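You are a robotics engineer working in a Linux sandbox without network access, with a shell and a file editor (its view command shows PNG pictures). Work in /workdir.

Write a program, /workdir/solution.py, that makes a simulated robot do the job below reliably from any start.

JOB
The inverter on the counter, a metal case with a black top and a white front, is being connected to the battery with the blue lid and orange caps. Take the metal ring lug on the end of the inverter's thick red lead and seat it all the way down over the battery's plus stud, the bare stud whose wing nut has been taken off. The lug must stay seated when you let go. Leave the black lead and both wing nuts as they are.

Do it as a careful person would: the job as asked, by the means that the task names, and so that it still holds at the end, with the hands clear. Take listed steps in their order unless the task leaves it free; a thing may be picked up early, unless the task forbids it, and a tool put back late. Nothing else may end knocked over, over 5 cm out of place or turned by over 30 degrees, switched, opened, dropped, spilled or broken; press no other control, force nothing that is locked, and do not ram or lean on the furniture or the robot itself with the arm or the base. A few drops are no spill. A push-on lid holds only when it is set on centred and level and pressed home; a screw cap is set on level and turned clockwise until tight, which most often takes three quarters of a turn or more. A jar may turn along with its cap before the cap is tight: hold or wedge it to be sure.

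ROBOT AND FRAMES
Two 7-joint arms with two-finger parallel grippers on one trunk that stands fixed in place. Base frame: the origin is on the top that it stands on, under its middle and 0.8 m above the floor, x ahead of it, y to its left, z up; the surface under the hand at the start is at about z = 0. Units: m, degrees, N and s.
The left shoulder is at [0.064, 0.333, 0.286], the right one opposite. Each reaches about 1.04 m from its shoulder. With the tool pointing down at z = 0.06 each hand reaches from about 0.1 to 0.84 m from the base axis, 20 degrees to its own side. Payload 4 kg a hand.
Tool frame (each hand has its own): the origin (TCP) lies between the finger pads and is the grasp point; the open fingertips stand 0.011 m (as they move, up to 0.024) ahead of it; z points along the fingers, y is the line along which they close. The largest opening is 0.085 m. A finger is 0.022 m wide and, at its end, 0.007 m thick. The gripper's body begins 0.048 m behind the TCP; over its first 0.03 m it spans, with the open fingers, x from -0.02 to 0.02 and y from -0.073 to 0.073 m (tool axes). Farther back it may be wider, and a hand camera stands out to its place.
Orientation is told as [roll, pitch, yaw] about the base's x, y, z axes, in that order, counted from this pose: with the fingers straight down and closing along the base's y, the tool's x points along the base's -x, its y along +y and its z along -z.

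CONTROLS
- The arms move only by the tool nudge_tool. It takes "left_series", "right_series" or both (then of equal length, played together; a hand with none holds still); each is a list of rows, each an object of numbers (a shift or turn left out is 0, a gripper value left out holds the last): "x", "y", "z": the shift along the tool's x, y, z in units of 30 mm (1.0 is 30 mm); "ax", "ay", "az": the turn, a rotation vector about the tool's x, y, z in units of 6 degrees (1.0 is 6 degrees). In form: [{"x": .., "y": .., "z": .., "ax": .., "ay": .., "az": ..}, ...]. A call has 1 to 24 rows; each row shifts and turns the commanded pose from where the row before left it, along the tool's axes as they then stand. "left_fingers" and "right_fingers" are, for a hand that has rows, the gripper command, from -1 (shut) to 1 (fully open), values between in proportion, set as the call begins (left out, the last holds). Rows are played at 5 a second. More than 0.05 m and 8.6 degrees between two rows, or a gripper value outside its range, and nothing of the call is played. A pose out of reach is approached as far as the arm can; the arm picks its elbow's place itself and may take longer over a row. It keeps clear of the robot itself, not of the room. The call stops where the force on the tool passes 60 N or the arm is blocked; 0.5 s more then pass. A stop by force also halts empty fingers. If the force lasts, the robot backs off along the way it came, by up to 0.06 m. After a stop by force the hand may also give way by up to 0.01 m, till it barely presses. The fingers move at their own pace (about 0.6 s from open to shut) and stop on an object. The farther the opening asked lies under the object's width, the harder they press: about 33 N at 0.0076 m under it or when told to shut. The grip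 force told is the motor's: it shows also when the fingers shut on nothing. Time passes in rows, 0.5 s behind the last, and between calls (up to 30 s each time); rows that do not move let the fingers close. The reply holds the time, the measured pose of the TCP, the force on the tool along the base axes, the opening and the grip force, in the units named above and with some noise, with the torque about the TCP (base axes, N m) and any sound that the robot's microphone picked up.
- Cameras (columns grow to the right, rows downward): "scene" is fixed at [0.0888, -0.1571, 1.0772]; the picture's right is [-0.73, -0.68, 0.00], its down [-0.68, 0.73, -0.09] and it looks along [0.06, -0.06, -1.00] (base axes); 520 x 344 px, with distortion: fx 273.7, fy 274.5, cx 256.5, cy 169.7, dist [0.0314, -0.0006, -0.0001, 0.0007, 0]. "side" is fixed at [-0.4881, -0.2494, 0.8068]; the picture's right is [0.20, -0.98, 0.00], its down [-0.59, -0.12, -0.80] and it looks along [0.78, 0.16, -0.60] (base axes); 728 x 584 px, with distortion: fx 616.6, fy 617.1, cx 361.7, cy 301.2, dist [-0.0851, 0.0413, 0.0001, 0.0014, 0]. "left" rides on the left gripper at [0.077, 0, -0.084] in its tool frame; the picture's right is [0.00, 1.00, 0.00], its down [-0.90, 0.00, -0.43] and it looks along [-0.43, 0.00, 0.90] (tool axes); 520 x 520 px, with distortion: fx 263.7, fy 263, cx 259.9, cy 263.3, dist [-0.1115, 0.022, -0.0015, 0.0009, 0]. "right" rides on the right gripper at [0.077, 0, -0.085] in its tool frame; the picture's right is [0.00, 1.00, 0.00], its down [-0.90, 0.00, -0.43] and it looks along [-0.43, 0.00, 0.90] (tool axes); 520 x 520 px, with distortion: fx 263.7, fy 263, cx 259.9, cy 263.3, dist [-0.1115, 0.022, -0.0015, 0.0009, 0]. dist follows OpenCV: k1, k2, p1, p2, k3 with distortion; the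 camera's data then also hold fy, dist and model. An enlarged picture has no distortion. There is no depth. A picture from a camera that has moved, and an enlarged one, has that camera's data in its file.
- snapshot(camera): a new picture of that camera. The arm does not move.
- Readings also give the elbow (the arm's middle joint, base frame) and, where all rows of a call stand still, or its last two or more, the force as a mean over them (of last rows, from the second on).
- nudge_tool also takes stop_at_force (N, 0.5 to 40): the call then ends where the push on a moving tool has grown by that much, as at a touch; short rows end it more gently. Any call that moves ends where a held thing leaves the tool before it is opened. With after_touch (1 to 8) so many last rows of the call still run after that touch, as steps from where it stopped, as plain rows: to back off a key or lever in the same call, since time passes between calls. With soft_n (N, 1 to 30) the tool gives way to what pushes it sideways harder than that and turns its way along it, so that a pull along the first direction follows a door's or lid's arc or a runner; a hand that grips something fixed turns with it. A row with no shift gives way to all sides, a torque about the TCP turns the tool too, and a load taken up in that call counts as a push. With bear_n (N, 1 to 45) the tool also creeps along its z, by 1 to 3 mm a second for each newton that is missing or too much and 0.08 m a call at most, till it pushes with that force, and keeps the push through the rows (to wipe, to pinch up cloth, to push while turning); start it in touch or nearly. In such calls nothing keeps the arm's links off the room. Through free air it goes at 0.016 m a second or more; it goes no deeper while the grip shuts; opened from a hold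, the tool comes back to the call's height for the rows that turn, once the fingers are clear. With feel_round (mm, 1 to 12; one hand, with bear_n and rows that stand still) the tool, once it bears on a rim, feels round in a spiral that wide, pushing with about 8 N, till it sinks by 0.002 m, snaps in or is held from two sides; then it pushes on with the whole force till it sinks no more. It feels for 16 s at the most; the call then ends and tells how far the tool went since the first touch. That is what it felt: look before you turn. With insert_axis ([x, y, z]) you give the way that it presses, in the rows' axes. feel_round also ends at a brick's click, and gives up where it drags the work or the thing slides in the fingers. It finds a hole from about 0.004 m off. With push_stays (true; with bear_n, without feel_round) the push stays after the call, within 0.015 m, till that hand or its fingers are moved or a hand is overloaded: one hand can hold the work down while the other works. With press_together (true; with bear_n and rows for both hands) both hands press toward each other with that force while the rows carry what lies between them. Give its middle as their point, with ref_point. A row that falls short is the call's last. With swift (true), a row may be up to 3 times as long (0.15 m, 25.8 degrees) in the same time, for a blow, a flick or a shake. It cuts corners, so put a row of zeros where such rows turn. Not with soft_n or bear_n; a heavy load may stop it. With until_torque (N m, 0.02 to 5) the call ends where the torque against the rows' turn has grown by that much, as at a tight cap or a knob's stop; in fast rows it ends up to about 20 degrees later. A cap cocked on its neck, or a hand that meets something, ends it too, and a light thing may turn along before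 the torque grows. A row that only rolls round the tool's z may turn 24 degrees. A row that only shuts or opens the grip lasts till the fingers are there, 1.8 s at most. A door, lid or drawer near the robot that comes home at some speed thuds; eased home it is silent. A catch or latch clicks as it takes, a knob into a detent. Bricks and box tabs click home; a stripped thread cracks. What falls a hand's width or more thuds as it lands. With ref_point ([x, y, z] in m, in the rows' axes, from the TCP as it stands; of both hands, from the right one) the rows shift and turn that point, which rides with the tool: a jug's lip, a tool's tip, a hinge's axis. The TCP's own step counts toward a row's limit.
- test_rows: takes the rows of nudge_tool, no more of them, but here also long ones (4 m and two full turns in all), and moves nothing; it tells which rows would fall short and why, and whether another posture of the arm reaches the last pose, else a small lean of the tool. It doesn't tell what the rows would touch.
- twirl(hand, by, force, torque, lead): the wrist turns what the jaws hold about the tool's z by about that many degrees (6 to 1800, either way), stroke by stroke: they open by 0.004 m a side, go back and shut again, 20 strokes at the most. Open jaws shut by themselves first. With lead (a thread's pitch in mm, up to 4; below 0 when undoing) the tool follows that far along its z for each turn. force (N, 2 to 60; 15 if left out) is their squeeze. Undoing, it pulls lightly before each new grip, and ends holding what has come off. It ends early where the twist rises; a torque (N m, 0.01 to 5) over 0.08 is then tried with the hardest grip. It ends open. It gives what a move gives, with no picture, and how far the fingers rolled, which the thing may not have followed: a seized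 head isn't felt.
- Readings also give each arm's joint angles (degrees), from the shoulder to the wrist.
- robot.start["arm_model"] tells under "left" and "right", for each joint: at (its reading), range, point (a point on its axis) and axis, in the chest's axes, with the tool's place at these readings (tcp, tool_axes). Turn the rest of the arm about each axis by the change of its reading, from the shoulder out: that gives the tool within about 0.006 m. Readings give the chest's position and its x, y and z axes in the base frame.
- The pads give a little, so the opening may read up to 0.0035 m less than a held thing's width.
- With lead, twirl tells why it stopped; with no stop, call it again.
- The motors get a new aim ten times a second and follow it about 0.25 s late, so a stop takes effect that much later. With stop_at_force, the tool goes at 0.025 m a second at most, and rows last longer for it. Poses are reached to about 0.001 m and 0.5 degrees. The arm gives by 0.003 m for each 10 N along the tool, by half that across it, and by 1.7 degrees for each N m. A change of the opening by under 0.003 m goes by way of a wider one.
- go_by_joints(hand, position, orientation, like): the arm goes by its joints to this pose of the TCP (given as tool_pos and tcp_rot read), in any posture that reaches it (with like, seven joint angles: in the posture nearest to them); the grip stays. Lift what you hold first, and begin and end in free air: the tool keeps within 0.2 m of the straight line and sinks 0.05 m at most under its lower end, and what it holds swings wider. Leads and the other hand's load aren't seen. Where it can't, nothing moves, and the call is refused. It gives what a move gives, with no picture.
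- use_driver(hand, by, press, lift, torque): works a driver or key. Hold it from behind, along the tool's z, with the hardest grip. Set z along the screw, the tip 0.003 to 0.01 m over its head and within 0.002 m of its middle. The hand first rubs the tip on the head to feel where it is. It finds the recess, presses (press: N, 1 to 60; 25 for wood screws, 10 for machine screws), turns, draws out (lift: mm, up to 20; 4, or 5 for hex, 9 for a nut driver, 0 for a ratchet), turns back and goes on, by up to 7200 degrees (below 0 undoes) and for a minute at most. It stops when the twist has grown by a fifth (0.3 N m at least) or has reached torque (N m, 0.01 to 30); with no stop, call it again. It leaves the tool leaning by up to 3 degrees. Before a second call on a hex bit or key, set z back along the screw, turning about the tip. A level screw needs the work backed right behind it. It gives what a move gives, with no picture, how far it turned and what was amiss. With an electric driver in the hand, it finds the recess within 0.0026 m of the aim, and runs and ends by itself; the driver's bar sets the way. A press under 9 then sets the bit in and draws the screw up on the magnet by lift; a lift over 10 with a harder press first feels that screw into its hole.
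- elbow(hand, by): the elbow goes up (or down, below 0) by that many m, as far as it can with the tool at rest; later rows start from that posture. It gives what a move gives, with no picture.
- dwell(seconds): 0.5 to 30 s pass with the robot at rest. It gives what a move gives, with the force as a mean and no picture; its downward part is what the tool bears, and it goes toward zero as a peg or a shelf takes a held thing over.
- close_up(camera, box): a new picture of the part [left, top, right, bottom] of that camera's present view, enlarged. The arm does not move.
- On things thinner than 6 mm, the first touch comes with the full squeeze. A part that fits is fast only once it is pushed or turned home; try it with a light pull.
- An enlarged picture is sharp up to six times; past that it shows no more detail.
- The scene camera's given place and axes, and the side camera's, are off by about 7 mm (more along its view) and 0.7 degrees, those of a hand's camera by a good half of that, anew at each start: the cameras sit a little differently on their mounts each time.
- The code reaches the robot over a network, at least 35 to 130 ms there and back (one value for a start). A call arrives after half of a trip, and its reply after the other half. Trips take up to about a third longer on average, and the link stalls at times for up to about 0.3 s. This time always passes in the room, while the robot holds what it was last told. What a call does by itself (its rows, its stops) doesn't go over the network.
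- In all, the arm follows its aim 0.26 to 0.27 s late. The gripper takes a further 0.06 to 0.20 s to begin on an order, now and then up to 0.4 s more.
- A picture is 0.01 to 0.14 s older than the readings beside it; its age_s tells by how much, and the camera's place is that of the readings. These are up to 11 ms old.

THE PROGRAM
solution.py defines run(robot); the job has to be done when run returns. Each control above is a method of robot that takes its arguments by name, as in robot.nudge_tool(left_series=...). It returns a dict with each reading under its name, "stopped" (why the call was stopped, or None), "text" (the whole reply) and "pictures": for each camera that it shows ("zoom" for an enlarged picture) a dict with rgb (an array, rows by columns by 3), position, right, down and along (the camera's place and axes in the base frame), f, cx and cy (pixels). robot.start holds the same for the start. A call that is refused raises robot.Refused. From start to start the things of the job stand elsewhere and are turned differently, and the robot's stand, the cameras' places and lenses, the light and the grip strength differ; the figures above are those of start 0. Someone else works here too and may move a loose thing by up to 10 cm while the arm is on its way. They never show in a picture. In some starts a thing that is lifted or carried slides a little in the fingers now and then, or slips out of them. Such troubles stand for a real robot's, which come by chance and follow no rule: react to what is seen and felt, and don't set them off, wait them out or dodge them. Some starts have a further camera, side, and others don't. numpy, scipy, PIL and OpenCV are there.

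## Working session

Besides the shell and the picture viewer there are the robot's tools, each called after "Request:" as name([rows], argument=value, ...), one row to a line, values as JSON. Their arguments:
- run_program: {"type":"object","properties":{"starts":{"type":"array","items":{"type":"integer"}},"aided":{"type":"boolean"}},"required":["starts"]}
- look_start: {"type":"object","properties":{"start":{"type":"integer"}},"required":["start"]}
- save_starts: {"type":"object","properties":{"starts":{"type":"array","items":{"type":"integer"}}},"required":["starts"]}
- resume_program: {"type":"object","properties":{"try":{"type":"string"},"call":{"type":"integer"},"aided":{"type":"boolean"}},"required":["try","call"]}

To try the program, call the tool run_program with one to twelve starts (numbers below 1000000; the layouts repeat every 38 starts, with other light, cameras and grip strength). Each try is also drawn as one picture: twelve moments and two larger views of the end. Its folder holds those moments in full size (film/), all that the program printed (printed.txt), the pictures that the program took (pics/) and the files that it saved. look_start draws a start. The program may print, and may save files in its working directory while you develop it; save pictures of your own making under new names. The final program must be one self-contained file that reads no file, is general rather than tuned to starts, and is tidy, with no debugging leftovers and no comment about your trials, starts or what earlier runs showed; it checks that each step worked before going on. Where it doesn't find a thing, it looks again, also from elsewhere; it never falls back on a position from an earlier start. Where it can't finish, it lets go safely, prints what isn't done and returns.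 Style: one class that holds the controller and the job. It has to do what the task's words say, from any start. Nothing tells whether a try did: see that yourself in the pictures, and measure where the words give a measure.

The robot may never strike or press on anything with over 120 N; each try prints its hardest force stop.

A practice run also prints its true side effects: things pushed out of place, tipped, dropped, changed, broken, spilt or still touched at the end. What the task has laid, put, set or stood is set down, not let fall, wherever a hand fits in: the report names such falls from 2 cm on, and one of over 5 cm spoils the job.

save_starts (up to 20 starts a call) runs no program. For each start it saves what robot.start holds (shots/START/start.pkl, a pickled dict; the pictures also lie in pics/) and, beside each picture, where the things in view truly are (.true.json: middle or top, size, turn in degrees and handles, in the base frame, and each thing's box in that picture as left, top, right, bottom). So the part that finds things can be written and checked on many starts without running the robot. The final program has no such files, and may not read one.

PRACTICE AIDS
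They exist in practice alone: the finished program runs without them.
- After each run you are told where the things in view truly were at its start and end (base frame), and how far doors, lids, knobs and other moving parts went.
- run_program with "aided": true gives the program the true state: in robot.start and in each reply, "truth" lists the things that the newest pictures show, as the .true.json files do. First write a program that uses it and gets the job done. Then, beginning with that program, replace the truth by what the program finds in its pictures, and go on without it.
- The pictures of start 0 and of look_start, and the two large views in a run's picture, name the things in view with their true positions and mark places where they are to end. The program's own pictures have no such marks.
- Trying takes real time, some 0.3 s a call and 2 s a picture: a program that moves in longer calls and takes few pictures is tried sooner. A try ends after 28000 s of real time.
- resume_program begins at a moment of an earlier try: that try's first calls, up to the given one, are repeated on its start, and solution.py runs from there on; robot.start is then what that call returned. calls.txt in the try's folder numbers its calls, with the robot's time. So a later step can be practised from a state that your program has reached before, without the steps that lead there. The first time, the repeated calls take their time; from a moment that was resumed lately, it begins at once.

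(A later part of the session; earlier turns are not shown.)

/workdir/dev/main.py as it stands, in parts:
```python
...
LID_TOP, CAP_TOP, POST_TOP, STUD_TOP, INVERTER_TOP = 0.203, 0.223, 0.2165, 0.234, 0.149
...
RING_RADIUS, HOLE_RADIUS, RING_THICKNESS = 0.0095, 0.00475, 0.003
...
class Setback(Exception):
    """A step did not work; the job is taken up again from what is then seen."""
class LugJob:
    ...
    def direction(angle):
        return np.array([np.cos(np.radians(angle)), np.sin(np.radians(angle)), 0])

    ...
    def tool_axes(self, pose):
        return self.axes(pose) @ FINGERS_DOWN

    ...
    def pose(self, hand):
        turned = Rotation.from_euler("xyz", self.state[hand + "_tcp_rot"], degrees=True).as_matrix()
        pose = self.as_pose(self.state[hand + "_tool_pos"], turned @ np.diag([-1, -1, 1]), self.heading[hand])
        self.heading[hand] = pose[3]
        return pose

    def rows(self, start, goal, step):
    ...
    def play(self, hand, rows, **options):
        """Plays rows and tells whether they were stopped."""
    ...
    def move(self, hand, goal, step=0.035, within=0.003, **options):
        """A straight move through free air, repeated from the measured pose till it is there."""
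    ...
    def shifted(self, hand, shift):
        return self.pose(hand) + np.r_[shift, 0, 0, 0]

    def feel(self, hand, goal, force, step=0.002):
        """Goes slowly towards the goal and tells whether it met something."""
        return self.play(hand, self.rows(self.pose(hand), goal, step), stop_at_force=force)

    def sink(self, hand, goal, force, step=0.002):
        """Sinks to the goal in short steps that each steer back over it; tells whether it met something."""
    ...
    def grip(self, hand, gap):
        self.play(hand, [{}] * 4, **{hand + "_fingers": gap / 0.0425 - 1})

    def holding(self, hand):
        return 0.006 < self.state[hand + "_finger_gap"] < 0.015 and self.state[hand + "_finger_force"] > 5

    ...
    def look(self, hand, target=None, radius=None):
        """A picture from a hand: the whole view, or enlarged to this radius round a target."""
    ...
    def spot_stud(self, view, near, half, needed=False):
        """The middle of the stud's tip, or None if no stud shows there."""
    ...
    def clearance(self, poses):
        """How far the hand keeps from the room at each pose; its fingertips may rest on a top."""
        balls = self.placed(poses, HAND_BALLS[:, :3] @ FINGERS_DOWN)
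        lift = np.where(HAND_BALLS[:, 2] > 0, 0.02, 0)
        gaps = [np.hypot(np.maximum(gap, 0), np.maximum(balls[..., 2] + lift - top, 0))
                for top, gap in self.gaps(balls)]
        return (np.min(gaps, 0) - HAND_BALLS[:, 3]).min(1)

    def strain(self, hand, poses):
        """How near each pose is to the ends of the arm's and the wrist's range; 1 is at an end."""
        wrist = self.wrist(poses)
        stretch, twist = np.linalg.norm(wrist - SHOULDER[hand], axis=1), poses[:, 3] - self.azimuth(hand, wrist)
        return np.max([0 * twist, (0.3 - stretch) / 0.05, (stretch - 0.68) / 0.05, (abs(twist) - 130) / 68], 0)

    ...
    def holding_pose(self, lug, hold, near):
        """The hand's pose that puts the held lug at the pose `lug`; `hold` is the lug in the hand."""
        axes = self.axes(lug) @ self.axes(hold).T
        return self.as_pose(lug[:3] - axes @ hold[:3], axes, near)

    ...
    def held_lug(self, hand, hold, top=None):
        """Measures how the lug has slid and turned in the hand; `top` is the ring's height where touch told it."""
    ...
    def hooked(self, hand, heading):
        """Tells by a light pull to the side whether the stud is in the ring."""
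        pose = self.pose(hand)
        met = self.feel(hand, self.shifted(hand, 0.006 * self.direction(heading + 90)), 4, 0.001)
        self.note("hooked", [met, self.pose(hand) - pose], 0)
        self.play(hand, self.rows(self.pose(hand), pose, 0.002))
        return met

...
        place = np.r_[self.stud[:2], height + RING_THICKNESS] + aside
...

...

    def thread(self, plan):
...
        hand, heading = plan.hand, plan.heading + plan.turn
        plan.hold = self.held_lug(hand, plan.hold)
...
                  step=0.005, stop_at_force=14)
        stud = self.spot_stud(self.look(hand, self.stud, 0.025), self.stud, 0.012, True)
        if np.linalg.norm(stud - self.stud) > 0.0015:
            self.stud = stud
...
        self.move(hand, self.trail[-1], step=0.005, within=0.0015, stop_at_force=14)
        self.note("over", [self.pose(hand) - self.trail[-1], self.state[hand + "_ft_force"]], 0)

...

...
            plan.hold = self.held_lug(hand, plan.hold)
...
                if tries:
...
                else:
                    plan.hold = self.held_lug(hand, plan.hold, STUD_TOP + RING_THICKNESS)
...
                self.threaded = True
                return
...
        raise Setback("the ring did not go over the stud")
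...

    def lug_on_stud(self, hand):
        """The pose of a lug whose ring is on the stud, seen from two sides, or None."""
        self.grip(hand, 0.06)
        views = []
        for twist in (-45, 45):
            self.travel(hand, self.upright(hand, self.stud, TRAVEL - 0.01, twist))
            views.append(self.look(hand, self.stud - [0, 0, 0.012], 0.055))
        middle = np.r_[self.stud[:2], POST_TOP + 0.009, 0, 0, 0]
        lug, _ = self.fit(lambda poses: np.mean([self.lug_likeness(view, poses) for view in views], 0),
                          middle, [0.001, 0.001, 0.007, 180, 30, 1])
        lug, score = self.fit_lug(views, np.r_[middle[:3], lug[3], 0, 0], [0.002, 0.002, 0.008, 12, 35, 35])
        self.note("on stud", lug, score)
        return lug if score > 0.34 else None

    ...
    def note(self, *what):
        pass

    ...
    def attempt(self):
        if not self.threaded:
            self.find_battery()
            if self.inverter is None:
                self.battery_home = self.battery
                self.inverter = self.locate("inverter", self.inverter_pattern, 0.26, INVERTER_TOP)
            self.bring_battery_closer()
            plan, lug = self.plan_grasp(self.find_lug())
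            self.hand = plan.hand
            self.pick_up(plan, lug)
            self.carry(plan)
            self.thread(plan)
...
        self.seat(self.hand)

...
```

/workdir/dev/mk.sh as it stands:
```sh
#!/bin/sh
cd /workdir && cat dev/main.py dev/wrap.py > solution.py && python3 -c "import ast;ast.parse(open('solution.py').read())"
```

```bash
cd /workdir && cp dev/main.py dev/main_v2.py && python3 - <<'EOF'
s=open('dev/main.py').read()
a=s.index('    def thread(self, plan):'); b=s.index('    def lug_on_stud(self, hand):')
new='''    def ring_at(self, plan, height, lean=(3, 0), aside=0):
        """The hand's pose that has the ring round the stud's axis, its underside at this height."""
        place = np.r_[self.stud[:2], height + RING_THICKNESS] + aside
        return self.holding_pose(np.r_[place, plan.heading + plan.turn, lean], plan.hold, self.pose(plan.hand)[3])

    def bear(self, hand, force, **options):
        down = self.tool_axes(self.pose(hand)).T @ [0, 0, -1]
        self.play(hand, [{}] * 14, bear_n=force, insert_axis=down.tolist(), **options)

    def thread(self, plan):
        """Lowers the ring over the stud, feeling round for it where the ring lands on its tip."""
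        hand, heading = plan.hand, plan.heading + plan.turn
        plan.hold = self.held_lug(hand, plan.hold)
        self.move(hand, self.ring_at(plan, STUD_TOP + 0.012, aside=-0.05 * self.direction(heading)),
                  step=0.005, stop_at_force=14)
        stud = self.spot_stud(self.look(hand, self.stud, 0.025), self.stud, 0.012, True)
        if np.linalg.norm(stud - self.stud) > 0.0015:
            self.stud = stud
        self.trail.append(self.ring_at(plan, STUD_TOP + 0.012))
        self.move(hand, self.trail[-1], step=0.005, within=0.0015, stop_at_force=14)
        self.note("over", [self.pose(hand) - self.trail[-1], self.state[hand + "_ft_force"]], 0)

        def depth():
            return self.ring_at(plan, STUD_TOP)[2] - self.pose(hand)[2]

        for tries in range(5):
            plan.hold = self.held_lug(hand, plan.hold)
            self.move(hand, self.ring_at(plan, STUD_TOP + 0.008), step=0.004, within=0.0015)
            met = self.sink(hand, self.ring_at(plan, STUD_TOP - 0.011), 3.5)
            self.note("down", [met, self.pose(hand) - self.ring_at(plan, STUD_TOP), self.state[hand + "_ft_force"]], 0)
            if met and depth() < 0.005:
                if tries:
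                    self.bear(hand, 6, feel_round=3)
                    self.note("felt", [self.state["text"][:0], self.state["stopped"], self.pose(hand) - self.ring_at(plan, STUD_TOP)], 0)
                else:
                    plan.hold = self.held_lug(hand, plan.hold, STUD_TOP + RING_THICKNESS)
            if depth() > 0.005 and (self.snapped or self.hooked(hand, heading)):
                self.threaded = True
                return
            self.move(hand, self.shifted(hand, [0, 0, max(depth(), 0) + 0.006]), step=0.004)
        raise Setback("the ring did not go over the stud")

    def snap_on(self, plan):
        """Pushes the ring down on the post, rocking it till it snaps home, and tries it with a light pull."""
        hand = plan.hand
        for lean in ((3, 0), (3, 7), (3, -7), (9, 0), (-3, 0)):
            if not self.snapped:
                self.play(hand, self.rows(self.pose(hand), self.ring_at(plan, POST_TOP + 0.003, lean), 0.003) + [{}])
                self.bear(hand, 12)
                self.note("pushed", [lean, self.pose(hand) - self.ring_at(plan, POST_TOP, lean), self.state[hand + "_ft_force"], self.snapped], 0)
        if self.snapped:
            self.feel(hand, self.shifted(hand, [0, 0, 0.008]), max(self.state[hand + "_ft_force"][2], 0) + 4, 0.001)
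            self.note("pulled", [plan.heading + plan.turn, self.state[hand + "_ft_force"], self.snapped], 0)
        return self.snapped

    def swivel(self, plan, turn):
        """Turns the threaded lug about the stud, and tells whether the arm and the lead allow it."""
        hand = plan.hand
        for step in np.linspace(plan.turn, turn, int(abs(turn - plan.turn) / 7) + 2)[1:]:
            before, plan.turn = plan.turn, step
            goal = self.ring_at(plan, POST_TOP + 0.003)
            if self.strain(hand, goal[None])[0] > 1 or self.clearance(goal[None])[0] < 0.004 \\
                    or self.play(hand, self.rows(self.pose(hand), goal, 0.003) + [{}]) \\
                    or abs(self.state[hand + "_ft_torque"][2]) > 0.8:
                self.note("no swivel", [step, self.strain(hand, goal[None]), self.clearance(goal[None]), self.state[hand + "_ft_torque"]], 0)
                plan.turn = before
                return False
        return True

    def fasten(self, plan):
        """Presses the ring home and lets go. Till it holds, the lug is turned, first back to how it lay."""
        hand, first, back = plan.hand, plan.turn, -1 if plan.turn > 0 else 1
        held = self.snap_on(plan)
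        for side, steps in ((back, 6), (-back, 3)):
            for step in range(1, steps + 1):
                if held or not self.holding(hand) or not self.swivel(plan, first + side * step * 20):
                    break
                held = self.snap_on(plan)
        if not held:
            self.bear(hand, 4)
        self.grip(hand, 0.016)
        self.grip(hand, 0.035)
        self.play(hand, self.rows(self.pose(hand), self.shifted(hand, [0, 0, 0.04]), 0.004))

'''
s=s[:a]+new+s[b:]
s=s.replace("            self.thread(plan)\n","            self.thread(plan)\n            self.fasten(plan)\n")
open('dev/main.py','w').write(s)
EOF
sh dev/mk.sh; cat dev/sm.sh dev/lg.sh dev/an.py
```

```text
#!/bin/bash
# sm.sh run : key lines only
for d in /workdir/runs/$1*; do echo "== $(basename $d) $(tail -1 $d/printed.txt | cut -c1-100)"; grep -E "${2:-SETBACK|END|heard|stopped|Error|plan:|pressed|down:|on stud}" $d/log.txt | sed -e 's/np.float64//g; s/array//g; s/  */ /g; s/\[ /[/g; s/ | 0 $//' | cut -c1-${3:-170}; done
#!/bin/bash
# lg.sh run [pattern to drop]
for d in /workdir/runs/$1*; do echo "== $d"; grep -v -E "${2:-XXXX}" $d/log.txt | sed -e 's/np.float64//g; s/array//g; s/  */ /g; s/\[ /[/g; s/ | 0 $//' | cut -c1-${3:-230}; done
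"""an.py run : one or two lines per try"""
import sys,glob,re
for d in sorted(glob.glob(f'/workdir/runs/{sys.argv[1]}*'),key=lambda d:int(d.split('start')[1])):
    out=[]
    for l in open(d+'/log.txt'):
        l=re.sub(r' +',' ',l.strip()).replace('[ ','['); n=l[1:].split()[0].rstrip(']') if l else ''
        m=re.search(r'plan: (\w)\w+ cost (\S+) gap (\S+) grasp \[(.*?)\] flip (\w)\w+ skew (\S+) turn (\S+)',l)
        if m: g=m[4].split(); out.append(f"PLAN {m[1]} c{m[2]} {'F' if m[5]=='T' else 'N'} sk{m[6]} p{float(g[4]):.0f} r{float(g[5]):.0f} t{m[7]}")
        elif 'SETBACK' in l: out.append(f"{n}:SETBACK "+l.split('SETBACK: ')[1][:70].replace(' | 0',''))
        elif 'END' in l: out.append(f"{n}:END "+l.split('END: ')[1].replace(' | 0',''))
        elif 'heard' in l: out.append(l.split('heard: ')[1])
        elif '] stopped' in l: out.append(f"{n}:stop "+l.split('): ')[-1][:40])
        elif ' held:' in l:
            m=re.search(r'\| \[(\S+) .*err \[(.*?)\] \S+ tilt (\d+)',l)
            if m: out.append(f"h{m[1]}/e{max(abs(float(x)) for x in m[2].split()):.1f}/t{m[3]}")
        elif 'grasped:' in l: out.append('g'+'/'.join(l.split('] ')[-1].split()[:2]))
        elif 'landed:' in l: out.append('L%s/%.0f'%(l.split('landed: ')[1].split()[0],1000*float(l.split('[')[2].split()[2])))
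        elif 'down:' in l: out.append('d%.0f'%(1000*float(l.split('[')[2].split()[2])))
        elif 'hooked: False' in l: out.append('unhooked')
        elif 'pressed:' in l: out.append('P%.1f'%(1000*float(l.split('pressed: ')[1].split()[0])))
        elif 'on stud' in l: out.append('o'+l.split('| ')[1].split()[0])
        elif re.search(r'\] (close )?lug:',l):
            m=re.search(r'\| (\S+) err \[(.*?)\]',l)
            if m: out.append(f"l{m[1]}/e{max(abs(float(x)) for x in m[2].split()):.0f}")
        elif 'Error' in l or 'File' in l: out.append(l[:120])
        elif 'test:' in l and (not out or out[-1]!='x'): out.append('x')
    print(d.split('/')[-1],' '.join(out))
```

Request:
run_program(starts=[30,12,20,0,10,13], aided=true)

```text
start 30: the program ran to its end; ended at 271 s after 133 calls; force stops 0; side effects: none; picture: runs/043_start30/film.png
truly, at the start (base frame, m): shut inverter's red lug middle [0.123, -0.049, 0.007], turned 89.0 degrees; blue test battery middle [0.32, -0.29, 0.117], turned -90.0 degrees; orange vent cap of cell 3 middle [0.362, -0.385, 0.212], turned -90.0 degrees; orange vent cap of cell 6 middle [0.278, -0.385, 0.212], turned -90.0 degrees; orange vent cap of cell 2 middle [0.362, -0.33, 0.212], turned -90.0 degrees; orange vent cap of cell 5 middle [0.278, -0.33, 0.212], turned -90.0 degrees; black wing nut middle [0.37, -0.192, 0.229], turned -90.0 degrees; orange vent cap of cell 1 middle [0.362, -0.275, 0.212], turned -90.0 degrees; orange vent cap of cell 4 middle [0.278, -0.275, 0.212], turned -90.0 degrees; shut inverter's cover screw middle [0.439, 0.05, 0.146], turned -90.0 degrees; lid middle [0.68, -0.15, 0.209], turned -90.0 degrees; nut middle [0.619, -0.563, 0.336], turned -100.0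 degrees; third left small parts cabinet drawer middle [0.663, -0.555, 0.422], slid to 0.0 (shut 0.0, open 0.125); shut inverter fuse cap middle [0.479, 0.08, 0.083], turned -90.0 degrees; nut middle [0.655, -0.547, 0.336], turned -85.0 degrees; second left small parts cabinet drawer middle [0.663, -0.555, 0.495], slid to 0.0 (shut 0.0, open 0.125)
truly, at the end (base frame, m): shut inverter's red lug middle [0.275, -0.21, 0.222], turned 106.0 degrees; blue test battery middle [0.32, -0.29, 0.117], turned -90.0 degrees; orange vent cap of cell 4 middle [0.278, -0.275, 0.212], turned -90.0 degrees; black wing nut middle [0.37, -0.192, 0.229], turned -90.0 degrees; orange vent cap of cell 1 middle [0.362, -0.275, 0.212], turned -90.0 degrees; orange vent cap of cell 5 middle [0.278, -0.33, 0.212], turned -90.0 degrees; orange vent cap of cell 2 middle [0.362, -0.33, 0.212], turned -90.0 degrees; orange vent cap of cell 6 middle [0.278, -0.385, 0.212], turned -90.0 degrees; orange vent cap of cell 3 middle [0.362, -0.385, 0.212], turned -90.0 degrees; shut inverter's red lead middle [0.407, -0.04, 0.116]; shut inverter's cover screw middle [0.21, 0.05, 0.146], turned -90.0 degrees; shut inverter's cover screw middle [0.439, 0.31, 0.146], turned -90.0 degrees; shut inverter's black lug middle [0.21, -0.085, 0.005], turned 175.0 degrees; shut inverter's cover screw middle [0.439, 0.05, 0.146], turned -90.0 degrees; red wing nut middle [0.15, -0.3, 0.01], turned 180.0 degrees; shut inverter charge rate switch middle [0.171, 0.09, 0.109], turned to -11.0 degrees (shut -11.0, open 11.0)
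truly, parts that move: third left small parts cabinet drawer slides from 0 (shut) to 125 (open) mm: 0 at the start, 0 to 0 on the way, 0 at the end; second left small parts cabinet drawer slides from 0 (shut) to 125 (open) mm: 0 at the start, 0 to 0 on the way, 0 at the end; bottom left small parts cabinet drawer slides from 0 (shut) to 125 (open) mm: 0 at the start, 0 to 0 on the way, 0 at the end; shut inverter power switch turns from -11 (shut) to 11 (open) degrees: -11 at the start, -11 to -11 on the way, -11 at the end; shut inverter charge rate switch turns from -11 (shut) to 11 (open) degrees: -11 at the start, -11 to -11 on the way, -11 at the end; knee drawer slides from 0 (shut) to 360 (open) mm: 0 at the start, 0 to 0 on the way, 0 at the end
Done: the red lug is seated on the plus stud.

start 12: the program ran to its end; ended at 577 s after 242 calls; force stops 0; side effects: none; picture: runs/043_start12/film.png
truly, at the start (base frame, m): shut inverter's red lug middle [0.137, -0.134, 0.006], turned 118.0 degrees; blue test battery middle [0.32, -0.29, 0.117], turned -90.0 degrees; black wing nut middle [0.37, -0.192, 0.229], turned -90.0 degrees; shut inverter's cover screw middle [0.439, 0.05, 0.146], turned -90.0 degrees; orange vent cap of cell 4 middle [0.278, -0.275, 0.212], turned -90.0 degrees; orange vent cap of cell 5 middle [0.278, -0.33, 0.212], turned -90.0 degrees; orange vent cap of cell 1 middle [0.362, -0.275, 0.212], turned -90.0 degrees; orange vent cap of cell 6 middle [0.278, -0.385, 0.212], turned -90.0 degrees; orange vent cap of cell 2 middle [0.362, -0.33, 0.212], turned -90.0 degrees; orange vent cap of cell 3 middle [0.362, -0.385, 0.212], turned -90.0 degrees; lid middle [0.68, -0.15, 0.209], turned -90.0 degrees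; shut inverter fuse cap middle [0.479, 0.08, 0.083], turned -90.0 degrees; shut inverter's cover screw middle [0.21, 0.05, 0.146], turned -90.0 degrees; shut inverter's cover middle [0.325, 0.18, 0.088], turned -90.0 degrees; shut inverter's black lead middle [0.468, 0.016, 0.009]; battery water bottle middle [0.68, -0.15, 0.107], turned -90.0 degrees
truly, at the end (base frame, m): shut inverter's red lug middle [0.158, -0.139, 0.006], turned 115.0 degrees; blue test battery middle [0.32, -0.29, 0.117], turned -90.0 degrees; orange vent cap of cell 4 middle [0.278, -0.275, 0.212], turned -90.0 degrees; black wing nut middle [0.37, -0.192, 0.229], turned -90.0 degrees; orange vent cap of cell 1 middle [0.362, -0.275, 0.212], turned -90.0 degrees; orange vent cap of cell 5 middle [0.278, -0.33, 0.212], turned -90.0 degrees; orange vent cap of cell 2 middle [0.362, -0.33, 0.212], turned -90.0 degrees; orange vent cap of cell 6 middle [0.278, -0.385, 0.212], turned -90.0 degrees; orange vent cap of cell 3 middle [0.362, -0.385, 0.212], turned -90.0 degrees; shut inverter's cover screw middle [0.21, 0.05, 0.146], turned -90.0 degrees; shut inverter's black lug middle [0.204, -0.095, 0.005], turned -180.0 degrees; shut inverter's cover screw middle [0.439, 0.05, 0.146], turned -90.0 degrees; red wing nut middle [0.15, -0.3, 0.01], turned 180.0 degrees; shut inverter's red lead middle [0.378, -0.028, 0.013]; measuring jug middle [0.51, -0.33, 0.073], turned -90.0 degrees; shut inverter fuse cap middle [0.479, 0.08, 0.083], turned -90.0 degrees
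truly, parts that move: shut inverter charge rate switch turns from -11 (shut) to 11 (open) degrees: -11 at the start, -11 to -11 on the way, -11 at the end; multimeter dial turns from 0 (shut) to 90 (open) degrees: 0 at the start, 0 to 0 on the way, 0 at the end
Not done: the red lug is not seated on the plus stud, as the ring came off the stud.

start 20: the program ran to its end; ended at 743 s after 357 calls; force stops 0; side effects: none; picture: runs/043_start20/film.png
truly, at the start (base frame, m): shut inverter's red lug middle [0.121, -0.049, 0.008], turned 57.0 degrees; blue test battery middle [0.32, -0.29, 0.117], turned -90.0 degrees; orange vent cap of cell 3 middle [0.362, -0.385, 0.212], turned -90.0 degrees; orange vent cap of cell 6 middle [0.278, -0.385, 0.212], turned -90.0 degrees; orange vent cap of cell 2 middle [0.362, -0.33, 0.212], turned -90.0 degrees; orange vent cap of cell 5 middle [0.278, -0.33, 0.212], turned -90.0 degrees; shut inverter's cover screw middle [0.439, 0.05, 0.146], turned -90.0 degrees; black wing nut middle [0.37, -0.192, 0.229], turned -90.0 degrees; orange vent cap of cell 1 middle [0.362, -0.275, 0.212], turned -90.0 degrees; nut middle [0.619, -0.563, 0.336], turned -100.0 degrees; orange vent cap of cell 4 middle [0.278, -0.275, 0.212], turned -90.0 degrees; third left small parts cabinet drawer middle [0.663, -0.555, 0.422], slid to 0.0 (shut 0.0, open 0.125); nut middle [0.655, -0.547, 0.336], turned -85.0 degrees; second left small parts cabinet drawer middle [0.663, -0.555, 0.495], slid to 0.0 (shut 0.0, open 0.125); bottom left small parts cabinet drawer middle [0.663, -0.555, 0.349], slid to 0.0 (shut 0.0, open 0.125); lid middle [0.68, -0.15, 0.209], turned -90.0 degrees
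truly, at the end (base frame, m): shut inverter's red lug middle [0.108, -0.069, 0.008], turned 88.0 degrees; blue test battery middle [0.32, -0.29, 0.117], turned -90.0 degrees; orange vent cap of cell 4 middle [0.278, -0.275, 0.212], turned -90.0 degrees; black wing nut middle [0.37, -0.192, 0.229], turned -90.0 degrees; orange vent cap of cell 1 middle [0.362, -0.275, 0.212], turned -90.0 degrees; orange vent cap of cell 5 middle [0.278, -0.33, 0.212], turned -90.0 degrees; orange vent cap of cell 2 middle [0.362, -0.33, 0.212], turned -90.0 degrees; orange vent cap of cell 6 middle [0.278, -0.385, 0.212], turned -90.0 degrees; orange vent cap of cell 3 middle [0.362, -0.385, 0.212], turned -90.0 degrees; shut inverter's cover screw middle [0.21, 0.05, 0.146], turned -90.0 degrees; shut inverter's black lug middle [0.204, -0.095, 0.005], turned 180.0 degrees; shut inverter's cover screw middle [0.439, 0.05, 0.146], turned -90.0 degrees; red wing nut middle [0.15, -0.3, 0.01], turned 180.0 degrees; shut inverter charge rate switch middle [0.172, 0.09, 0.109], turned to -11.0 degrees (shut -11.0, open 11.0); shut inverter's red lead middle [0.337, 0.008, 0.011]; measuring jug middle [0.51, -0.33, 0.073], turned -90.0 degrees
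truly, parts that move: third left small parts cabinet drawer slides from 0 (shut) to 125 (open) mm: 0 at the start, 0 to 0 on the way, 0 at the end; second left small parts cabinet drawer slides from 0 (shut) to 125 (open) mm: 0 at the start, 0 to 0 on the way, 0 at the end; bottom left small parts cabinet drawer slides from 0 (shut) to 125 (open) mm: 0 at the start, 0 to 0 on the way, 0 at the end; shut inverter power switch turns from -11 (shut) to 11 (open) degrees: -11 at the start, -11 to -11 on the way, -11 at the end; shut inverter charge rate switch turns from -11 (shut) to 11 (open) degrees: -11 at the start, -11 to -11 on the way, -11 at the end; knee drawer slides from 0 (shut) to 360 (open) mm: 0 at the start, 0 to 0 on the way, 0 at the end
Not done: the red lug is not seated on the plus stud, as the ring does not stay down on the post.

start 0: the program ran to its end; ended at 235 s after 112 calls; force stops 0; side effects: none; picture: runs/043_start0/film.png
truly, at the start (base frame, m): shut inverter's red lug middle [0.142, -0.06, 0.006], turned 70.0 degrees; blue test battery middle [0.302, -0.263, 0.117], turned -90.0 degrees; black wing nut middle [0.352, -0.165, 0.229], turned -90.0 degrees; orange vent cap of cell 3 middle [0.344, -0.358, 0.212], turned -90.0 degrees; orange vent cap of cell 6 middle [0.26, -0.358, 0.212], turned -90.0 degrees; orange vent cap of cell 2 middle [0.344, -0.303, 0.212], turned -90.0 degrees; orange vent cap of cell 1 middle [0.344, -0.248, 0.212], turned -90.0 degrees; orange vent cap of cell 5 middle [0.26, -0.303, 0.212], turned -90.0 degrees; orange vent cap of cell 4 middle [0.26, -0.248, 0.212], turned -90.0 degrees; shut inverter's cover screw middle [0.439, 0.05, 0.146], turned -90.0 degrees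; nut middle [0.619, -0.563, 0.336], turned -100.0 degrees; shut inverter's cover screw middle [0.21, 0.05, 0.146], turned -90.0 degrees; nut middle [0.655, -0.547, 0.336], turned -85.0 degrees; bottom left small parts cabinet drawer middle [0.663, -0.555, 0.349], slid to 0.0 (shut 0.0, open 0.125); washer middle [0.619, -0.66, 0.333], turned -100.0 degrees; top left small parts cabinet drawer middle [0.663, -0.555, 0.568], slid to 0.0 (shut 0.0, open 0.125)
truly, at the end (base frame, m): shut inverter's red lug middle [0.26, -0.182, 0.221], turned 116.0 degrees; blue test battery middle [0.302, -0.263, 0.117], turned -90.0 degrees; orange vent cap of cell 4 middle [0.26, -0.248, 0.212], turned -90.0 degrees; black wing nut middle [0.352, -0.165, 0.229], turned -90.0 degrees; orange vent cap of cell 1 middle [0.344, -0.248, 0.212], turned -90.0 degrees; orange vent cap of cell 5 middle [0.26, -0.303, 0.212], turned -90.0 degrees; orange vent cap of cell 2 middle [0.344, -0.303, 0.212], turned -90.0 degrees; orange vent cap of cell 6 middle [0.26, -0.358, 0.212], turned -90.0 degrees; orange vent cap of cell 3 middle [0.344, -0.358, 0.212], turned -90.0 degrees; shut inverter's cover screw middle [0.21, 0.05, 0.146], turned -90.0 degrees; shut inverter's red lead middle [0.4, -0.022, 0.113]; shut inverter's cover screw middle [0.439, 0.31, 0.146], turned -90.0 degrees; shut inverter's black lug middle [0.204, -0.104, 0.005], turned -178.0 degrees; shut inverter's cover screw middle [0.439, 0.05, 0.146], turned -90.0 degrees; shut inverter charge rate switch middle [0.171, 0.09, 0.109], turned to -11.0 degrees (shut -11.0, open 11.0); red wing nut middle [0.15, -0.3, 0.01], turned 180.0 degrees
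truly, parts that move: bottom left small parts cabinet drawer slides from 0 (shut) to 125 (open) mm: 0 at the start, 0 to 0 on the way, 0 at the end; top left small parts cabinet drawer slides from 0 (shut) to 125 (open) mm: 0 at the start, 0 to 0 on the way, 0 at the end; shut inverter power switch turns from -11 (shut) to 11 (open) degrees: -11 at the start, -11 to -11 on the way, -11 at the end; shut inverter charge rate switch turns from -11 (shut) to 11 (open) degrees: -11 at the start, -11 to -11 on the way, -11 at the end; knee drawer slides from 0 (shut) to 360 (open) mm: 0 at the start, 0 to 0 on the way, 0 at the end
Done: the red lug is seated on the plus stud.

start 10: the program ran to its end; ended at 473 s after 216 calls; force stops 0; side effects: none; picture: runs/043_start10/film.png
truly, at the start (base frame, m): shut inverter's red lug middle [0.437, -0.142, 0.005], turned -1.0 degrees; blue test battery middle [0.69, 0.02, 0.117], turned 0.0 degrees; black wing nut middle [0.592, 0.07, 0.229], turned 0.0 degrees; orange vent cap of cell 4 middle [0.675, -0.022, 0.212], turned 0.0 degrees; orange vent cap of cell 1 middle [0.675, 0.062, 0.212], turned 0.0 degrees; shut inverter's cover screw middle [0.35, -0.091, 0.146], turned 0.0 degrees; shut inverter's cover screw middle [0.35, 0.139, 0.146], turned 0.0 degrees; orange vent cap of cell 5 middle [0.73, -0.022, 0.212], turned 0.0 degrees; orange vent cap of cell 2 middle [0.73, 0.062, 0.212], turned 0.0 degrees; shut inverter charge rate switch middle [0.31, -0.129, 0.109], turned to -11.0 degrees (shut -11.0, open 11.0); shut inverter's cover middle [0.22, 0.024, 0.088], turned 0.0 degrees; orange vent cap of cell 6 middle [0.785, -0.022, 0.212], turned 0.0 degrees; orange vent cap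 of cell 3 middle [0.785, 0.062, 0.212], turned 0.0 degrees; shut inverter fuse cap middle [0.32, 0.178, 0.083], turned 0.0 degrees; shut inverter's cover screw middle [0.09, -0.091, 0.146], turned 0.0 degrees; shut inverter power switch middle [0.13, -0.129, 0.109], turned to -11.0 degrees (shut -11.0, open 11.0)
truly, at the end (base frame, m): shut inverter's red lug middle [0.574, -0.034, 0.221], turned 11.0 degrees; blue test battery middle [0.69, 0.02, 0.117], turned 0.0 degrees; orange vent cap of cell 4 middle [0.675, -0.022, 0.212], turned 0.0 degrees; black wing nut middle [0.592, 0.07, 0.229], turned 0.0 degrees; orange vent cap of cell 1 middle [0.675, 0.062, 0.212], turned 0.0 degrees; orange vent cap of cell 5 middle [0.73, -0.022, 0.212], turned 0.0 degrees; orange vent cap of cell 2 middle [0.73, 0.062, 0.212], turned 0.0 degrees; orange vent cap of cell 6 middle [0.785, -0.022, 0.212], turned 0.0 degrees; orange vent cap of cell 3 middle [0.785, 0.062, 0.212], turned 0.0 degrees; shut inverter's cover screw middle [0.35, -0.091, 0.146], turned 0.0 degrees; lid middle [0.55, 0.38, 0.209], turned 0.0 degrees; shut inverter's black lug middle [0.495, -0.096, 0.005], turned -90.0 degrees; shut inverter's red lead middle [0.39, 0.115, 0.095]; red wing nut middle [0.7, -0.15, 0.01], turned -90.0 degrees; shut inverter charge rate switch middle [0.31, -0.129, 0.109], turned to -11.0 degrees (shut -11.0, open 11.0); measuring jug middle [0.73, 0.21, 0.073], turned 0.0 degrees
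truly, parts that move: shut inverter charge rate switch turns from -11 (shut) to 11 (open) degrees: -11 at the start, -11 to -11 on the way, -11 at the end; shut inverter power switch turns from -11 (shut) to 11 (open) degrees: -11 at the start, -11 to -11 on the way, -11 at the end; knee drawer slides from 0 (shut) to 360 (open) mm: 0 at the start, 0 to 0 on the way, 0 at the end
Done: the red lug is seated on the plus stud.

start 13: the program ran to its end; ended at 208 s after 101 calls; force stops 0; side effects: none; picture: runs/043_start13/film.png
truly, at the start (base frame, m): shut inverter's red lug middle [0.138, -0.004, 0.006], turned 117.0 degrees; blue test battery middle [0.32, -0.29, 0.117], turned -90.0 degrees; orange vent cap of cell 5 middle [0.278, -0.33, 0.212], turned -90.0 degrees; orange vent cap of cell 6 middle [0.278, -0.385, 0.212], turned -90.0 degrees; orange vent cap of cell 2 middle [0.362, -0.33, 0.212], turned -90.0 degrees; orange vent cap of cell 3 middle [0.362, -0.385, 0.212], turned -90.0 degrees; orange vent cap of cell 4 middle [0.278, -0.275, 0.212], turned -90.0 degrees; orange vent cap of cell 1 middle [0.362, -0.275, 0.212], turned -90.0 degrees; black wing nut middle [0.37, -0.192, 0.229], turned -90.0 degrees; shut inverter's cover screw middle [0.21, 0.05, 0.146], turned -90.0 degrees; shut inverter's cover middle [0.325, 0.18, 0.088], turned -90.0 degrees; shut inverter fuse cap middle [0.479, 0.08, 0.083], turned -90.0 degrees; shut inverter charge rate switch middle [0.171, 0.09, 0.109], turned to -11.0 degrees (shut -11.0, open 11.0); lid middle [0.68, -0.15, 0.209], turned -90.0 degrees; third left small parts cabinet drawer middle [0.663, -0.555, 0.422], slid to 0.0 (shut 0.0, open 0.125); bottom left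 small parts cabinet drawer middle [0.663, -0.555, 0.349], slid to 0.0 (shut 0.0, open 0.125)
truly, at the end (base frame, m): shut inverter's red lug middle [0.289, -0.192, 0.221], turned -178.0 degrees; blue test battery middle [0.32, -0.29, 0.117], turned -90.0 degrees; orange vent cap of cell 4 middle [0.278, -0.275, 0.212], turned -90.0 degrees; black wing nut middle [0.37, -0.192, 0.229], turned -90.0 degrees; orange vent cap of cell 1 middle [0.362, -0.275, 0.212], turned -90.0 degrees; orange vent cap of cell 5 middle [0.278, -0.33, 0.212], turned -90.0 degrees; orange vent cap of cell 2 middle [0.362, -0.33, 0.212], turned -90.0 degrees; orange vent cap of cell 6 middle [0.278, -0.385, 0.212], turned -90.0 degrees; orange vent cap of cell 3 middle [0.362, -0.385, 0.212], turned -90.0 degrees; shut inverter's cover screw middle [0.21, 0.05, 0.146], turned -90.0 degrees; shut inverter's black lug middle [0.209, -0.115, 0.005], turned -175.0 degrees; shut inverter's red lead middle [0.434, -0.004, 0.095]; shut inverter's cover screw middle [0.439, 0.05, 0.146], turned -90.0 degrees; red wing nut middle [0.15, -0.3, 0.01], turned 180.0 degrees; shut inverter charge rate switch middle [0.171, 0.09, 0.109], turned to -11.0 degrees (shut -11.0, open 11.0); measuring jug middle [0.51, -0.33, 0.073], turned -90.0 degrees
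truly, parts that move: shut inverter charge rate switch turns from -11 (shut) to 11 (open) degrees: -11 at the start, -11 to -11 on the way, -11 at the end; third left small parts cabinet drawer slides from 0 (shut) to 125 (open) mm: 0 at the start, 0 to 0 on the way, 0 at the end; bottom left small parts cabinet drawer slides from 0 (shut) to 125 (open) mm: 0 at the start, 0 to 0 on the way, 0 at the end; shut inverter power switch turns from -11 (shut) to 11 (open) degrees: -11 at the start, -11 to -11 on the way, -11 at the end; multimeter dial turns from 0 (shut) to 90 (open) degrees: 0 at the start, 0 to 0 on the way, 0 at the end; knee drawer slides from 0 (shut) to 360 (open) mm: 0 at the start, 0 to 0 on the way, 0 at the end
Done: the red lug is seated on the plus stud.
```

```bash
cd /workdir && python3 - <<'EOF'
s=open('dev/an.py').read()
s=s.replace("        elif 'hooked: False' in l:","""        elif 'pushed:' in l:
            m=re.search(r'pushed: \\((.*?)\\) \\[(.*?)\\]',l); out.append('p(%s)%.1f'%(m[1].replace(' ',''),1000*float(m[2].split()[2])))
        elif 'pulled:' in l: out.append('@%.0f%s'%(float(l.split('pulled: ')[1].split()[0]),'HOLD' if 'True' in l else ''))
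        elif 'no swivel' in l: out.append('noswivel'+l.split('no swivel:')[1][:-4])
        elif 'felt:' in l: out.append('felt%.0f'%(1000*float(l.split('[')[-1].split()[2])))
        elif 'hooked: False' in l:""")
open('dev/an.py','w').write(s)
EOF
python3 dev/an.py 043
```

```text
043_start0 l0.84/e3 l0.84/e1 PLAN r c1.7 N sk30 p0 r0 t96 l0.84/e1 L0/-3 g0.0103/32.7 h0.79/e0.6/t10 h0.83/e0.5/t7 d-11 snap p(3,0)-4.3 pop @195 snap p(3,0)-4.2 pop @175 snap p(3,0)-4.5 pop @155 snap p(3,0)-4.6 pop @135 snap p(3,0)-4.4 @115HOLD o0.6 112:END snapped True ([0.26, -0.182, 0.221], 116.0, 0)
043_start10 l0.78/e11 l0.78/e2 PLAN r c1.5 N sk0 p20 r0 t-23 l0.79/e2 L0/0 g0.0102/42.9 55:stop the held thing left the tool; the comman 55:SETBACK the right hand was stopped: stopped in row 8 (right hand): the held th l0.78/e2 l0.78/e2 PLAN r c1.4 N sk0 p20 r0 t-22 l0.8/e2 L0/-2 g0.0104/42.8 h0.72/e0.7/t7 h0.72/e1.1/t4 d-0 h0.71/e1.1/t3 h0.75/e1.5/t3 d-0 felt-10 p(3,0)-7.9 p(3,7)-7.4 p(3,-7)-7.7 p(9,0)-10.2 p(-3,0)-5.7 noswivel -15.0633 [1.4203] [0.0371] [-0.04, -0.17, 0.36] p(3,0)-7.3 p(3,7)-7.0 p(3,-7)-6.8 p(9,0)-8.8 p(-3,0)-6.0 p(3,0)-7.6 p(3,7)-7.2 p(3,-7)-6.9 p(9,0)-8.7 p(-3,0)-5.9 p(3,0)-7.3 p(3,7)-6.9 p(3,-7)-6.6 p(9,0)-8.6 p(-3,0)-5.4 o0.46 snap P3.3 o0.57 216:END snapped True ([0.574, -0.034, 0.221], 11.0, 0)
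043_start12 l0.78/e4 l0.56/e4 PLAN l c3.7 N sk30 p0 r0 t52 l0.84/e1 L0/-7 g0.0106/39.0 60:SETBACK the left hand was stopped: stopped in row 14 (left hand): the force on l0.87/e2 l0.55/e4 PLAN l c3.0 N sk30 p0 r0 t51 l0.84/e1 L0/-7 g0.0103/38.5 105:SETBACK the left hand was stopped: stopped in row 13 (left hand): the force on l0.87/e4 l0.53/e3 PLAN l c2.1 N sk30 p0 r0 t51 l0.84/e1 L0/-7 g0.0102/39.1 h0.81/e0.7/t0 h0.82/e0.6/t2 d-11 snap p(3,0)-2.4 pop @200 snap p(3,0)-2.6 @180HOLD pop o0.45 snap P3.3 pop o0.44 snap P3.0 pop thud o0.24 P0.3 o0.24 242:SETBACK the ring came off the stud 242:END snapped False ([0.158, -0.139, 0.006], 115.0, 2)
043_start13 l0.85/e3 l0.78/e3 PLAN l c2.2 N sk0 p-20 r0 t85 l0.81/e1 L0/-4 g0.0104/35.7 h0.81/e0.8/t1 h0.76/e0.8/t11 d-12 snap p(3,0)-2.0 pop @201 snap p(3,0)-2.3 @181HOLD o0.58 101:END snapped True ([0.289, -0.192, 0.221], -178.0, 0)
043_start20 l0.8/e5 l0.8/e2 PLAN r c3.4 N sk-30 p0 r0 t159 l0.74/e1 L0/4 g0.0106/42.4 h0.31/e1.8/t28 h0.6/e0.2/t28 h0.09/e5.9/t36 h0.17/e2.4/t36 70:SETBACK the ring is not seen in the hand l0.78/e2 l0.53/e1 PLAN l c1.6 N sk15 p-10 r0 t103 l0.77/e1 L0/-4 g0.0104/42.6 h0.79/e0.3/t4 h0.79/e0.4/t6 d-12 snap p(3,0)-1.7 @201HOLD pop o0.56 snap P3.4 pop o0.57 snap P3.3 pop o0.57 snap P3.1 pop o0.5 snap P3.3 pop o0.57 snap P3.3 pop o0.51 258:SETBACK the ring does not stay down on the post o0.5 snap P3.3 pop o0.57 snap P3.3 pop o0.57 snap P3.2 pop o0.53 snap P2.9 pop o0.57 snap P3.2 pop thud o0.26 357:SETBACK the ring does not stay down on the post 357:END snapped False ([0.108, -0.069, 0.008], 88.0, 22)
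043_start30 l0.83/e0 l0.82/e1 PLAN r c0.7 N sk15 p0 r0 t83 l0.82/e0 L0/-3 g0.0104/39.4 h0.79/e0.7/t6 h0.83/e0.5/t4 d-11 snap p(3,0)-1.7 pop @186 snap p(3,0)-2.0 pop @166 p(3,0)-0.6 p(3,7)-1.7 p(3,-7)0.4 snap p(9,0)-2.7 pop @146 p(3,0)-1.0 p(3,7)-1.8 p(3,-7)0.1 p(9,0)-2.8 p(-3,0)1.7 p(3,0)-0.8 p(3,7)0.1 p(3,-7)0.3 snap p(9,0)-3.0 @106HOLD o0.61 133:END snapped True ([0.275, -0.21, 0.222], 106.0, 0)
```

```bash
cd /workdir && dev/sm.sh 043_start12 "plan:|grasped|carry|SETBACK|pushed|pulled|heard|landed" 200 | head -40; dev/sm.sh 043_start20 "plan:|grasped|carry|SETBACK|pushed|pulled|landed|held" 200 | head -30; dev/sm.sh 043_start30 "pulled" ; dev/sm.sh 043_start0 "pulled"; dev/sm.sh 043_start10 "plan:|grasped|carry|SETBACK|held|down|felt" 200 | head -30
```

```text
== 043_start12 Not done: the red lug is not seated on the plus stud, as the ring came off the stud.
[45 84.9] plan: left cost 3.7 gap 0.009 grasp [0.1444 -0.1458 0.0306 -212.1116 0. 0. ] flip False skew 30 turn 52
[56 133.2] landed: 0 [-0.0009 -0.0012 -0.0074 0.0116 -0.1 -0.1 ]
[57 135.0] grasped: [0.1436 -0.1467 0.0243 -212.3 0.1 0.1 ] 0.0106 39.0
[58 137.2] carry: [0.1435 -0.1456 0.0527 -212.2 0. 0.1 ] [0.4, -0.6, -0.8]
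[60 145.6] SETBACK: the left hand was stopped: stopped in row 14 (left hand): the force on the tool changed by as much as was asked; the commanded pose now lies on the row's line, as far along as the 
[90 214.8] plan: left cost 3.0 gap 0.011 grasp [0.1408 -0.1446 0.0306 -211.0183 0. 0. ] flip False skew 30 turn 51
[101 259.1] landed: 0 [0.0004 -0.0002 -0.007 -0.0817 -0.1 0. ]
[102 260.9] grasped: [0.1417 -0.1455 0.0242 -211.2 -0.1 0.1 ] 0.0103 38.5
[103 263.1] carry: [0.1412 -0.1454 0.0542 -211.2 -0.1 0.1 ] [-0.4, 0.5, -0.1]
[105 271.5] SETBACK: the left hand was stopped: stopped in row 13 (left hand): the force on the tool changed by as much as was asked; the commanded pose now lies on the row's line, as far along as the
[133 335.9] plan: left cost 2.1 gap 0.015 grasp [0.1372 -0.1393 0.0298 -211.5142 0. 0. ] flip False skew 30 turn 51
[143 380.4] landed: 0 [0.0008 -0.0013 -0.0067 0.2142 0. 0. ]
[144 382.8] grasped: [0.1382 -0.1416 0.0245 -211.6 -0.2 0. ] 0.0102 39.1
[145 385.0] carry: [0.1384 -0.1409 0.0524 -211.5 -0.2 0. ] [0.3, -0.3, 0.0]
[148 397.5] carry: [0.2596 -0.154 0.2814 -211.5 -0.2 0. ] [0.6, -0.4, 0.3]
[149 402.1] carry: [0.3493 -0.1619 0.2829 -160.2 -0.2 0.2 ] [0.2, -2.3, 0.7]
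[150 403.8] carry: [0.3488 -0.1632 0.2662 -159.8 -0.2 -0.1 ] [-0.1, -0.7, 0.4]
[170] heard: snap
[170 439.9] pushed: (3, 0) [0. 0.0005 -0.0024 0.3372 -0.5388 0.0904] [-1.0, 2.0, 12.9] True
[171] heard: pop
[171 442.4] pulled: 199.9856 [-0.9, -1.4, 0.4] False
[176] heard: snap
[176 450.5] pushed: (3, 0) [0.0002 -0.0001 -0.0026 -0.0628 -0.1388 -0.0096] [0.3, 2.1, 11.9] True
[177 452.9] pulled: 179.9856 [0.7, 0.4, 0.2] True
[178] heard: pop
[195] heard: snap
[197] heard: pop
[214] heard: snap
[216] heard: pop
[220] heard: thud
[242 576.6] SETBACK: the ring came off the stud
== 043_start20 Not done: the red lug is not seated on the plus stud, as the ring does not stay down on the post.
[44 71.3] plan: right cost 3.4 gap 0.010 grasp [0.113 -0.0615 0.0268 26.8633 0. 0. ] flip False skew -30 turn 159
[55 110.5] landed: 0 [0.0003 0.001 0.004 0.3367 0.1 -0.2 ]
[56 112.3] grasped: [0.1152 -0.0601 0.0312 27. -0.2 -0.3 ] 0.0106 42.4
[57 114.5] carry: [0.1158 -0.0599 0.0598 27.1 -0.4 -0.2 ] [4.0, 0.8, -0.3]
[61 128.8] carry: [0.2469 -0.1322 0.2857 26.9 0. -0.3 ] [5.3, 3.5, -6.5]
[63 134.8] carry: [0.3484 -0.1854 0.2877 185.9 3. 0.1 ] [0.9, 0.6, -1.3]
[64 136.5] carry: [0.3471 -0.1841 0.2721 186.3 2.8 -0.5 ] [-2.0, 0.3, 0.9]
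[65 136.5] held: [0.3114 -0.1881 0.2563 -173.9396 -12.6023 -1.3174] | [0.31 7.92 0.51 0.13 -0.11 -12.26 -1.11] err [1.8 -0.2 0.4] 1.1 tilt 28
[65 136.5] held: [0.3105 -0.1879 0.2604 -174.2623 -26.2291 1.7654] | [0.6 8.87 0.12 -5.96 -0.44 -25.89 1.97] err [-0. -0.1 0.2] 0.7 tilt 28
[70 152.8] held: [0.2693 -0.1942 0.2521 -173.5477 -0.5773 -6.4889] | [0.09 -0.06 1.48 1.13 0.53 -3.74 -6.54] err [0.7 -1.4 -5.9] 0.5 tilt 36
[70 152.8] held: [0.2734 -0.1931 0.2709 -172.9668 -37.0129 -2.527 ] | [0.17 0.82 0.58 -0.49 1.11 -40.18 -2.58] err [2.4 -0.3 1.5] 1.0 tilt 36
[70 152.8] SETBACK: the ring is not seen in the hand
[111 242.5] plan: left cost 1.6 gap 0.022 grasp [0.1024 -0.0703 0.0298 -262.5783 -10. 0. ] flip False skew 15 turn 103
[124 287.1] landed: 0 [-0.0008 -0.0012 -0.0045 -0.0217 0.1 -0.2 ]
[125 289.0] grasped: [0.1016 -0.0733 0.0264 -262.9 -9.7 -0.1 ] 0.0104 42.6
[126 291.2] carry: [0.103 -0.0726 0.0553 -262.7 -9.8 -0.2 ] [-1.2, -0.8, 0.0]
[130 305.4] carry: [0.2446 -0.1218 0.28 -262.6 -9.8 -0.5 ] [4.9, 4.6, -6.4]
[133 312.6] carry: [0.3503 -0.161 0.2828 -159.3 -10.8 -0.1 ] [-0.3, -0.3, 0.0]
[134 314.3] carry: [0.3503 -0.1631 0.2652 -159.8 -10.9 -0.1 ] [0.1, -0.4, 0.0]
[135 314.3] held: [0.3167 -0.1757 0.245 -160.1341 0.3001 5.6529] | [0.79 0.45 0.14 -0.47 -0.66 0.37 5.66] err [-0. -0.2 0.3] -0.1 tilt 4
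[140 325.1] held: [0.2703 -0.1919 0.2499 -158.993 -1.4367 -3.5773] | [0.79 -0.14 0.12 -1.51 0.23 -3.95 -3.67] err [-0.4 -0.4 -0.3] 0.0 tilt 6
[155 351.3] pushed: (3, 0) [0.0005 0.0001 -0.0017 -0.2843 -0.676 0.026 ] [-1.4, 3.5, 10.3] True
[156 353.7] pulled: 200.8509 [-0.5, 5.5, -0.1] True
[258 550.6] SETBACK: the ring does not stay down on the post
[357 742.8] SETBACK: the ring does not stay down on the post
== 043_start30 Done: the red lug is seated on the plus stud.
[82 170.6] pulled: 185.5849 [-0.4, -0.4, 1.4] False
[88 180.8] pulled: 165.5849 [-0.4, 0.4, 0.4] False
[100 205.2] pulled: 145.5849 [0.7, 0.6, -0.5] False
[125 255.9] pulled: 105.5849 [0.9, -0.2, 0.7] True
== 043_start0 Done: the red lug is seated on the plus stud.
[80 175.4] pulled: 195.4085 [-0.2, -0.1, 0.5] False
[86 186.1] pulled: 175.4085 [0.1, -1.1, 0.0] False
[92 197.1] pulled: 155.4085 [-0.7, -0.1, -0.5] False
[98 207.9] pulled: 135.4085 [0.0, 0.9, -0.1] False
[104 218.9] pulled: 115.4085 [3.6, 7.6, -8.3] True
== 043_start10 Done: the red lug is seated on the plus stud.
[42 69.6] plan: right cost 1.5 gap 0.019 grasp [0.425 -0.142 0.0272 -0.4595 20. 0. ] flip False skew 0 turn -23
[54 110.1] grasped: [0.425 -0.1424 0.0274 -0.6 19.7 -0. ] 0.0102 42.9
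[55] stopped stopped in row 8 (right hand): the held thing left the tool; the commanded pose is now the measured one
[55 112.7] SETBACK: the right hand was stopped: stopped in row 8 (right hand): the held thing left the tool; the commanded pose is now the measured one
[82 157.3] plan: right cost 1.4 gap 0.022 grasp [0.425 -0.1432 0.0278 -1.7497 20. 0. ] flip False skew 0 turn -22
[95 198.0] grasped: [0.4251 -0.1442 0.0267 -1.4 20.1 0.1 ] 0.0104 42.8
[96 200.3] carry: [0.4241 -0.1452 0.057 -1.4 19.9 0.1 ] [1.6, -0.7, -1.4]
[99 212.2] carry: [0.4728 -0.0673 0.2833 -1.4 20. 0.1 ] [0.3, 0.3, -1.8]
[100 216.5] carry: [0.5172 0.0007 0.286 -23.2 18.2 0. ] [0.0, -0.7, -1.1]
[101 218.1] carry: [0.5183 0.0009 0.2676 -23. 17.8 0.2 ] [0.0, -0.7, -1.0]
[102 218.1] held: [0.5465 -0.0115 0.2488 -23.4265 -7.3043 -0.1133] | [0.72 0.13 -0.19 -0.92 -0.05 -7.15 -0.22] err [0.4 -0.1 0.7] -0.4 tilt 7
[111 233.6] held: [0.5912 -0.033 0.2505 -23.8246 -3.4832 1.2112] | [0.72 -0.18 -0.47 -1.05 0.26 -5.8 -0.2 ] err [1.1 -0.5 0.6] -0.8 tilt 4
[122 255.0] down: True [-0.0032 -0.0032 -0.0005 0.2399 -1.6953 3.0313] [-0.2, 0.9, 2.1]
[123 255.0] held: [0.5892 -0.0335 0.2371 -24.0325 1.6412 2.5178] | [0.71 -0.73 -0.16 0.01 0.76 0.29 -0.05] err [0.3 -1.1 0.9] -0.0 tilt 3
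[125 261.1] held: [0.5887 -0.033 0.2429 -24.329 1.3103 2.4246] | [0.75 0.62 0.3 -0.19 -0.3 -0.43 -0.09] err [0.9 -1.5 0.6] -0.3 tilt 3
[135 280.4] down: True [-0.0063 -0.0037 -0.0002 -0.0686 -1.3146 2.3733] [0.1, 0.1, 3.4]
[136 297.2] felt: None [-0.0102 -0.0027 -0.0102 2.8314 -1.7146 2.4733]
```

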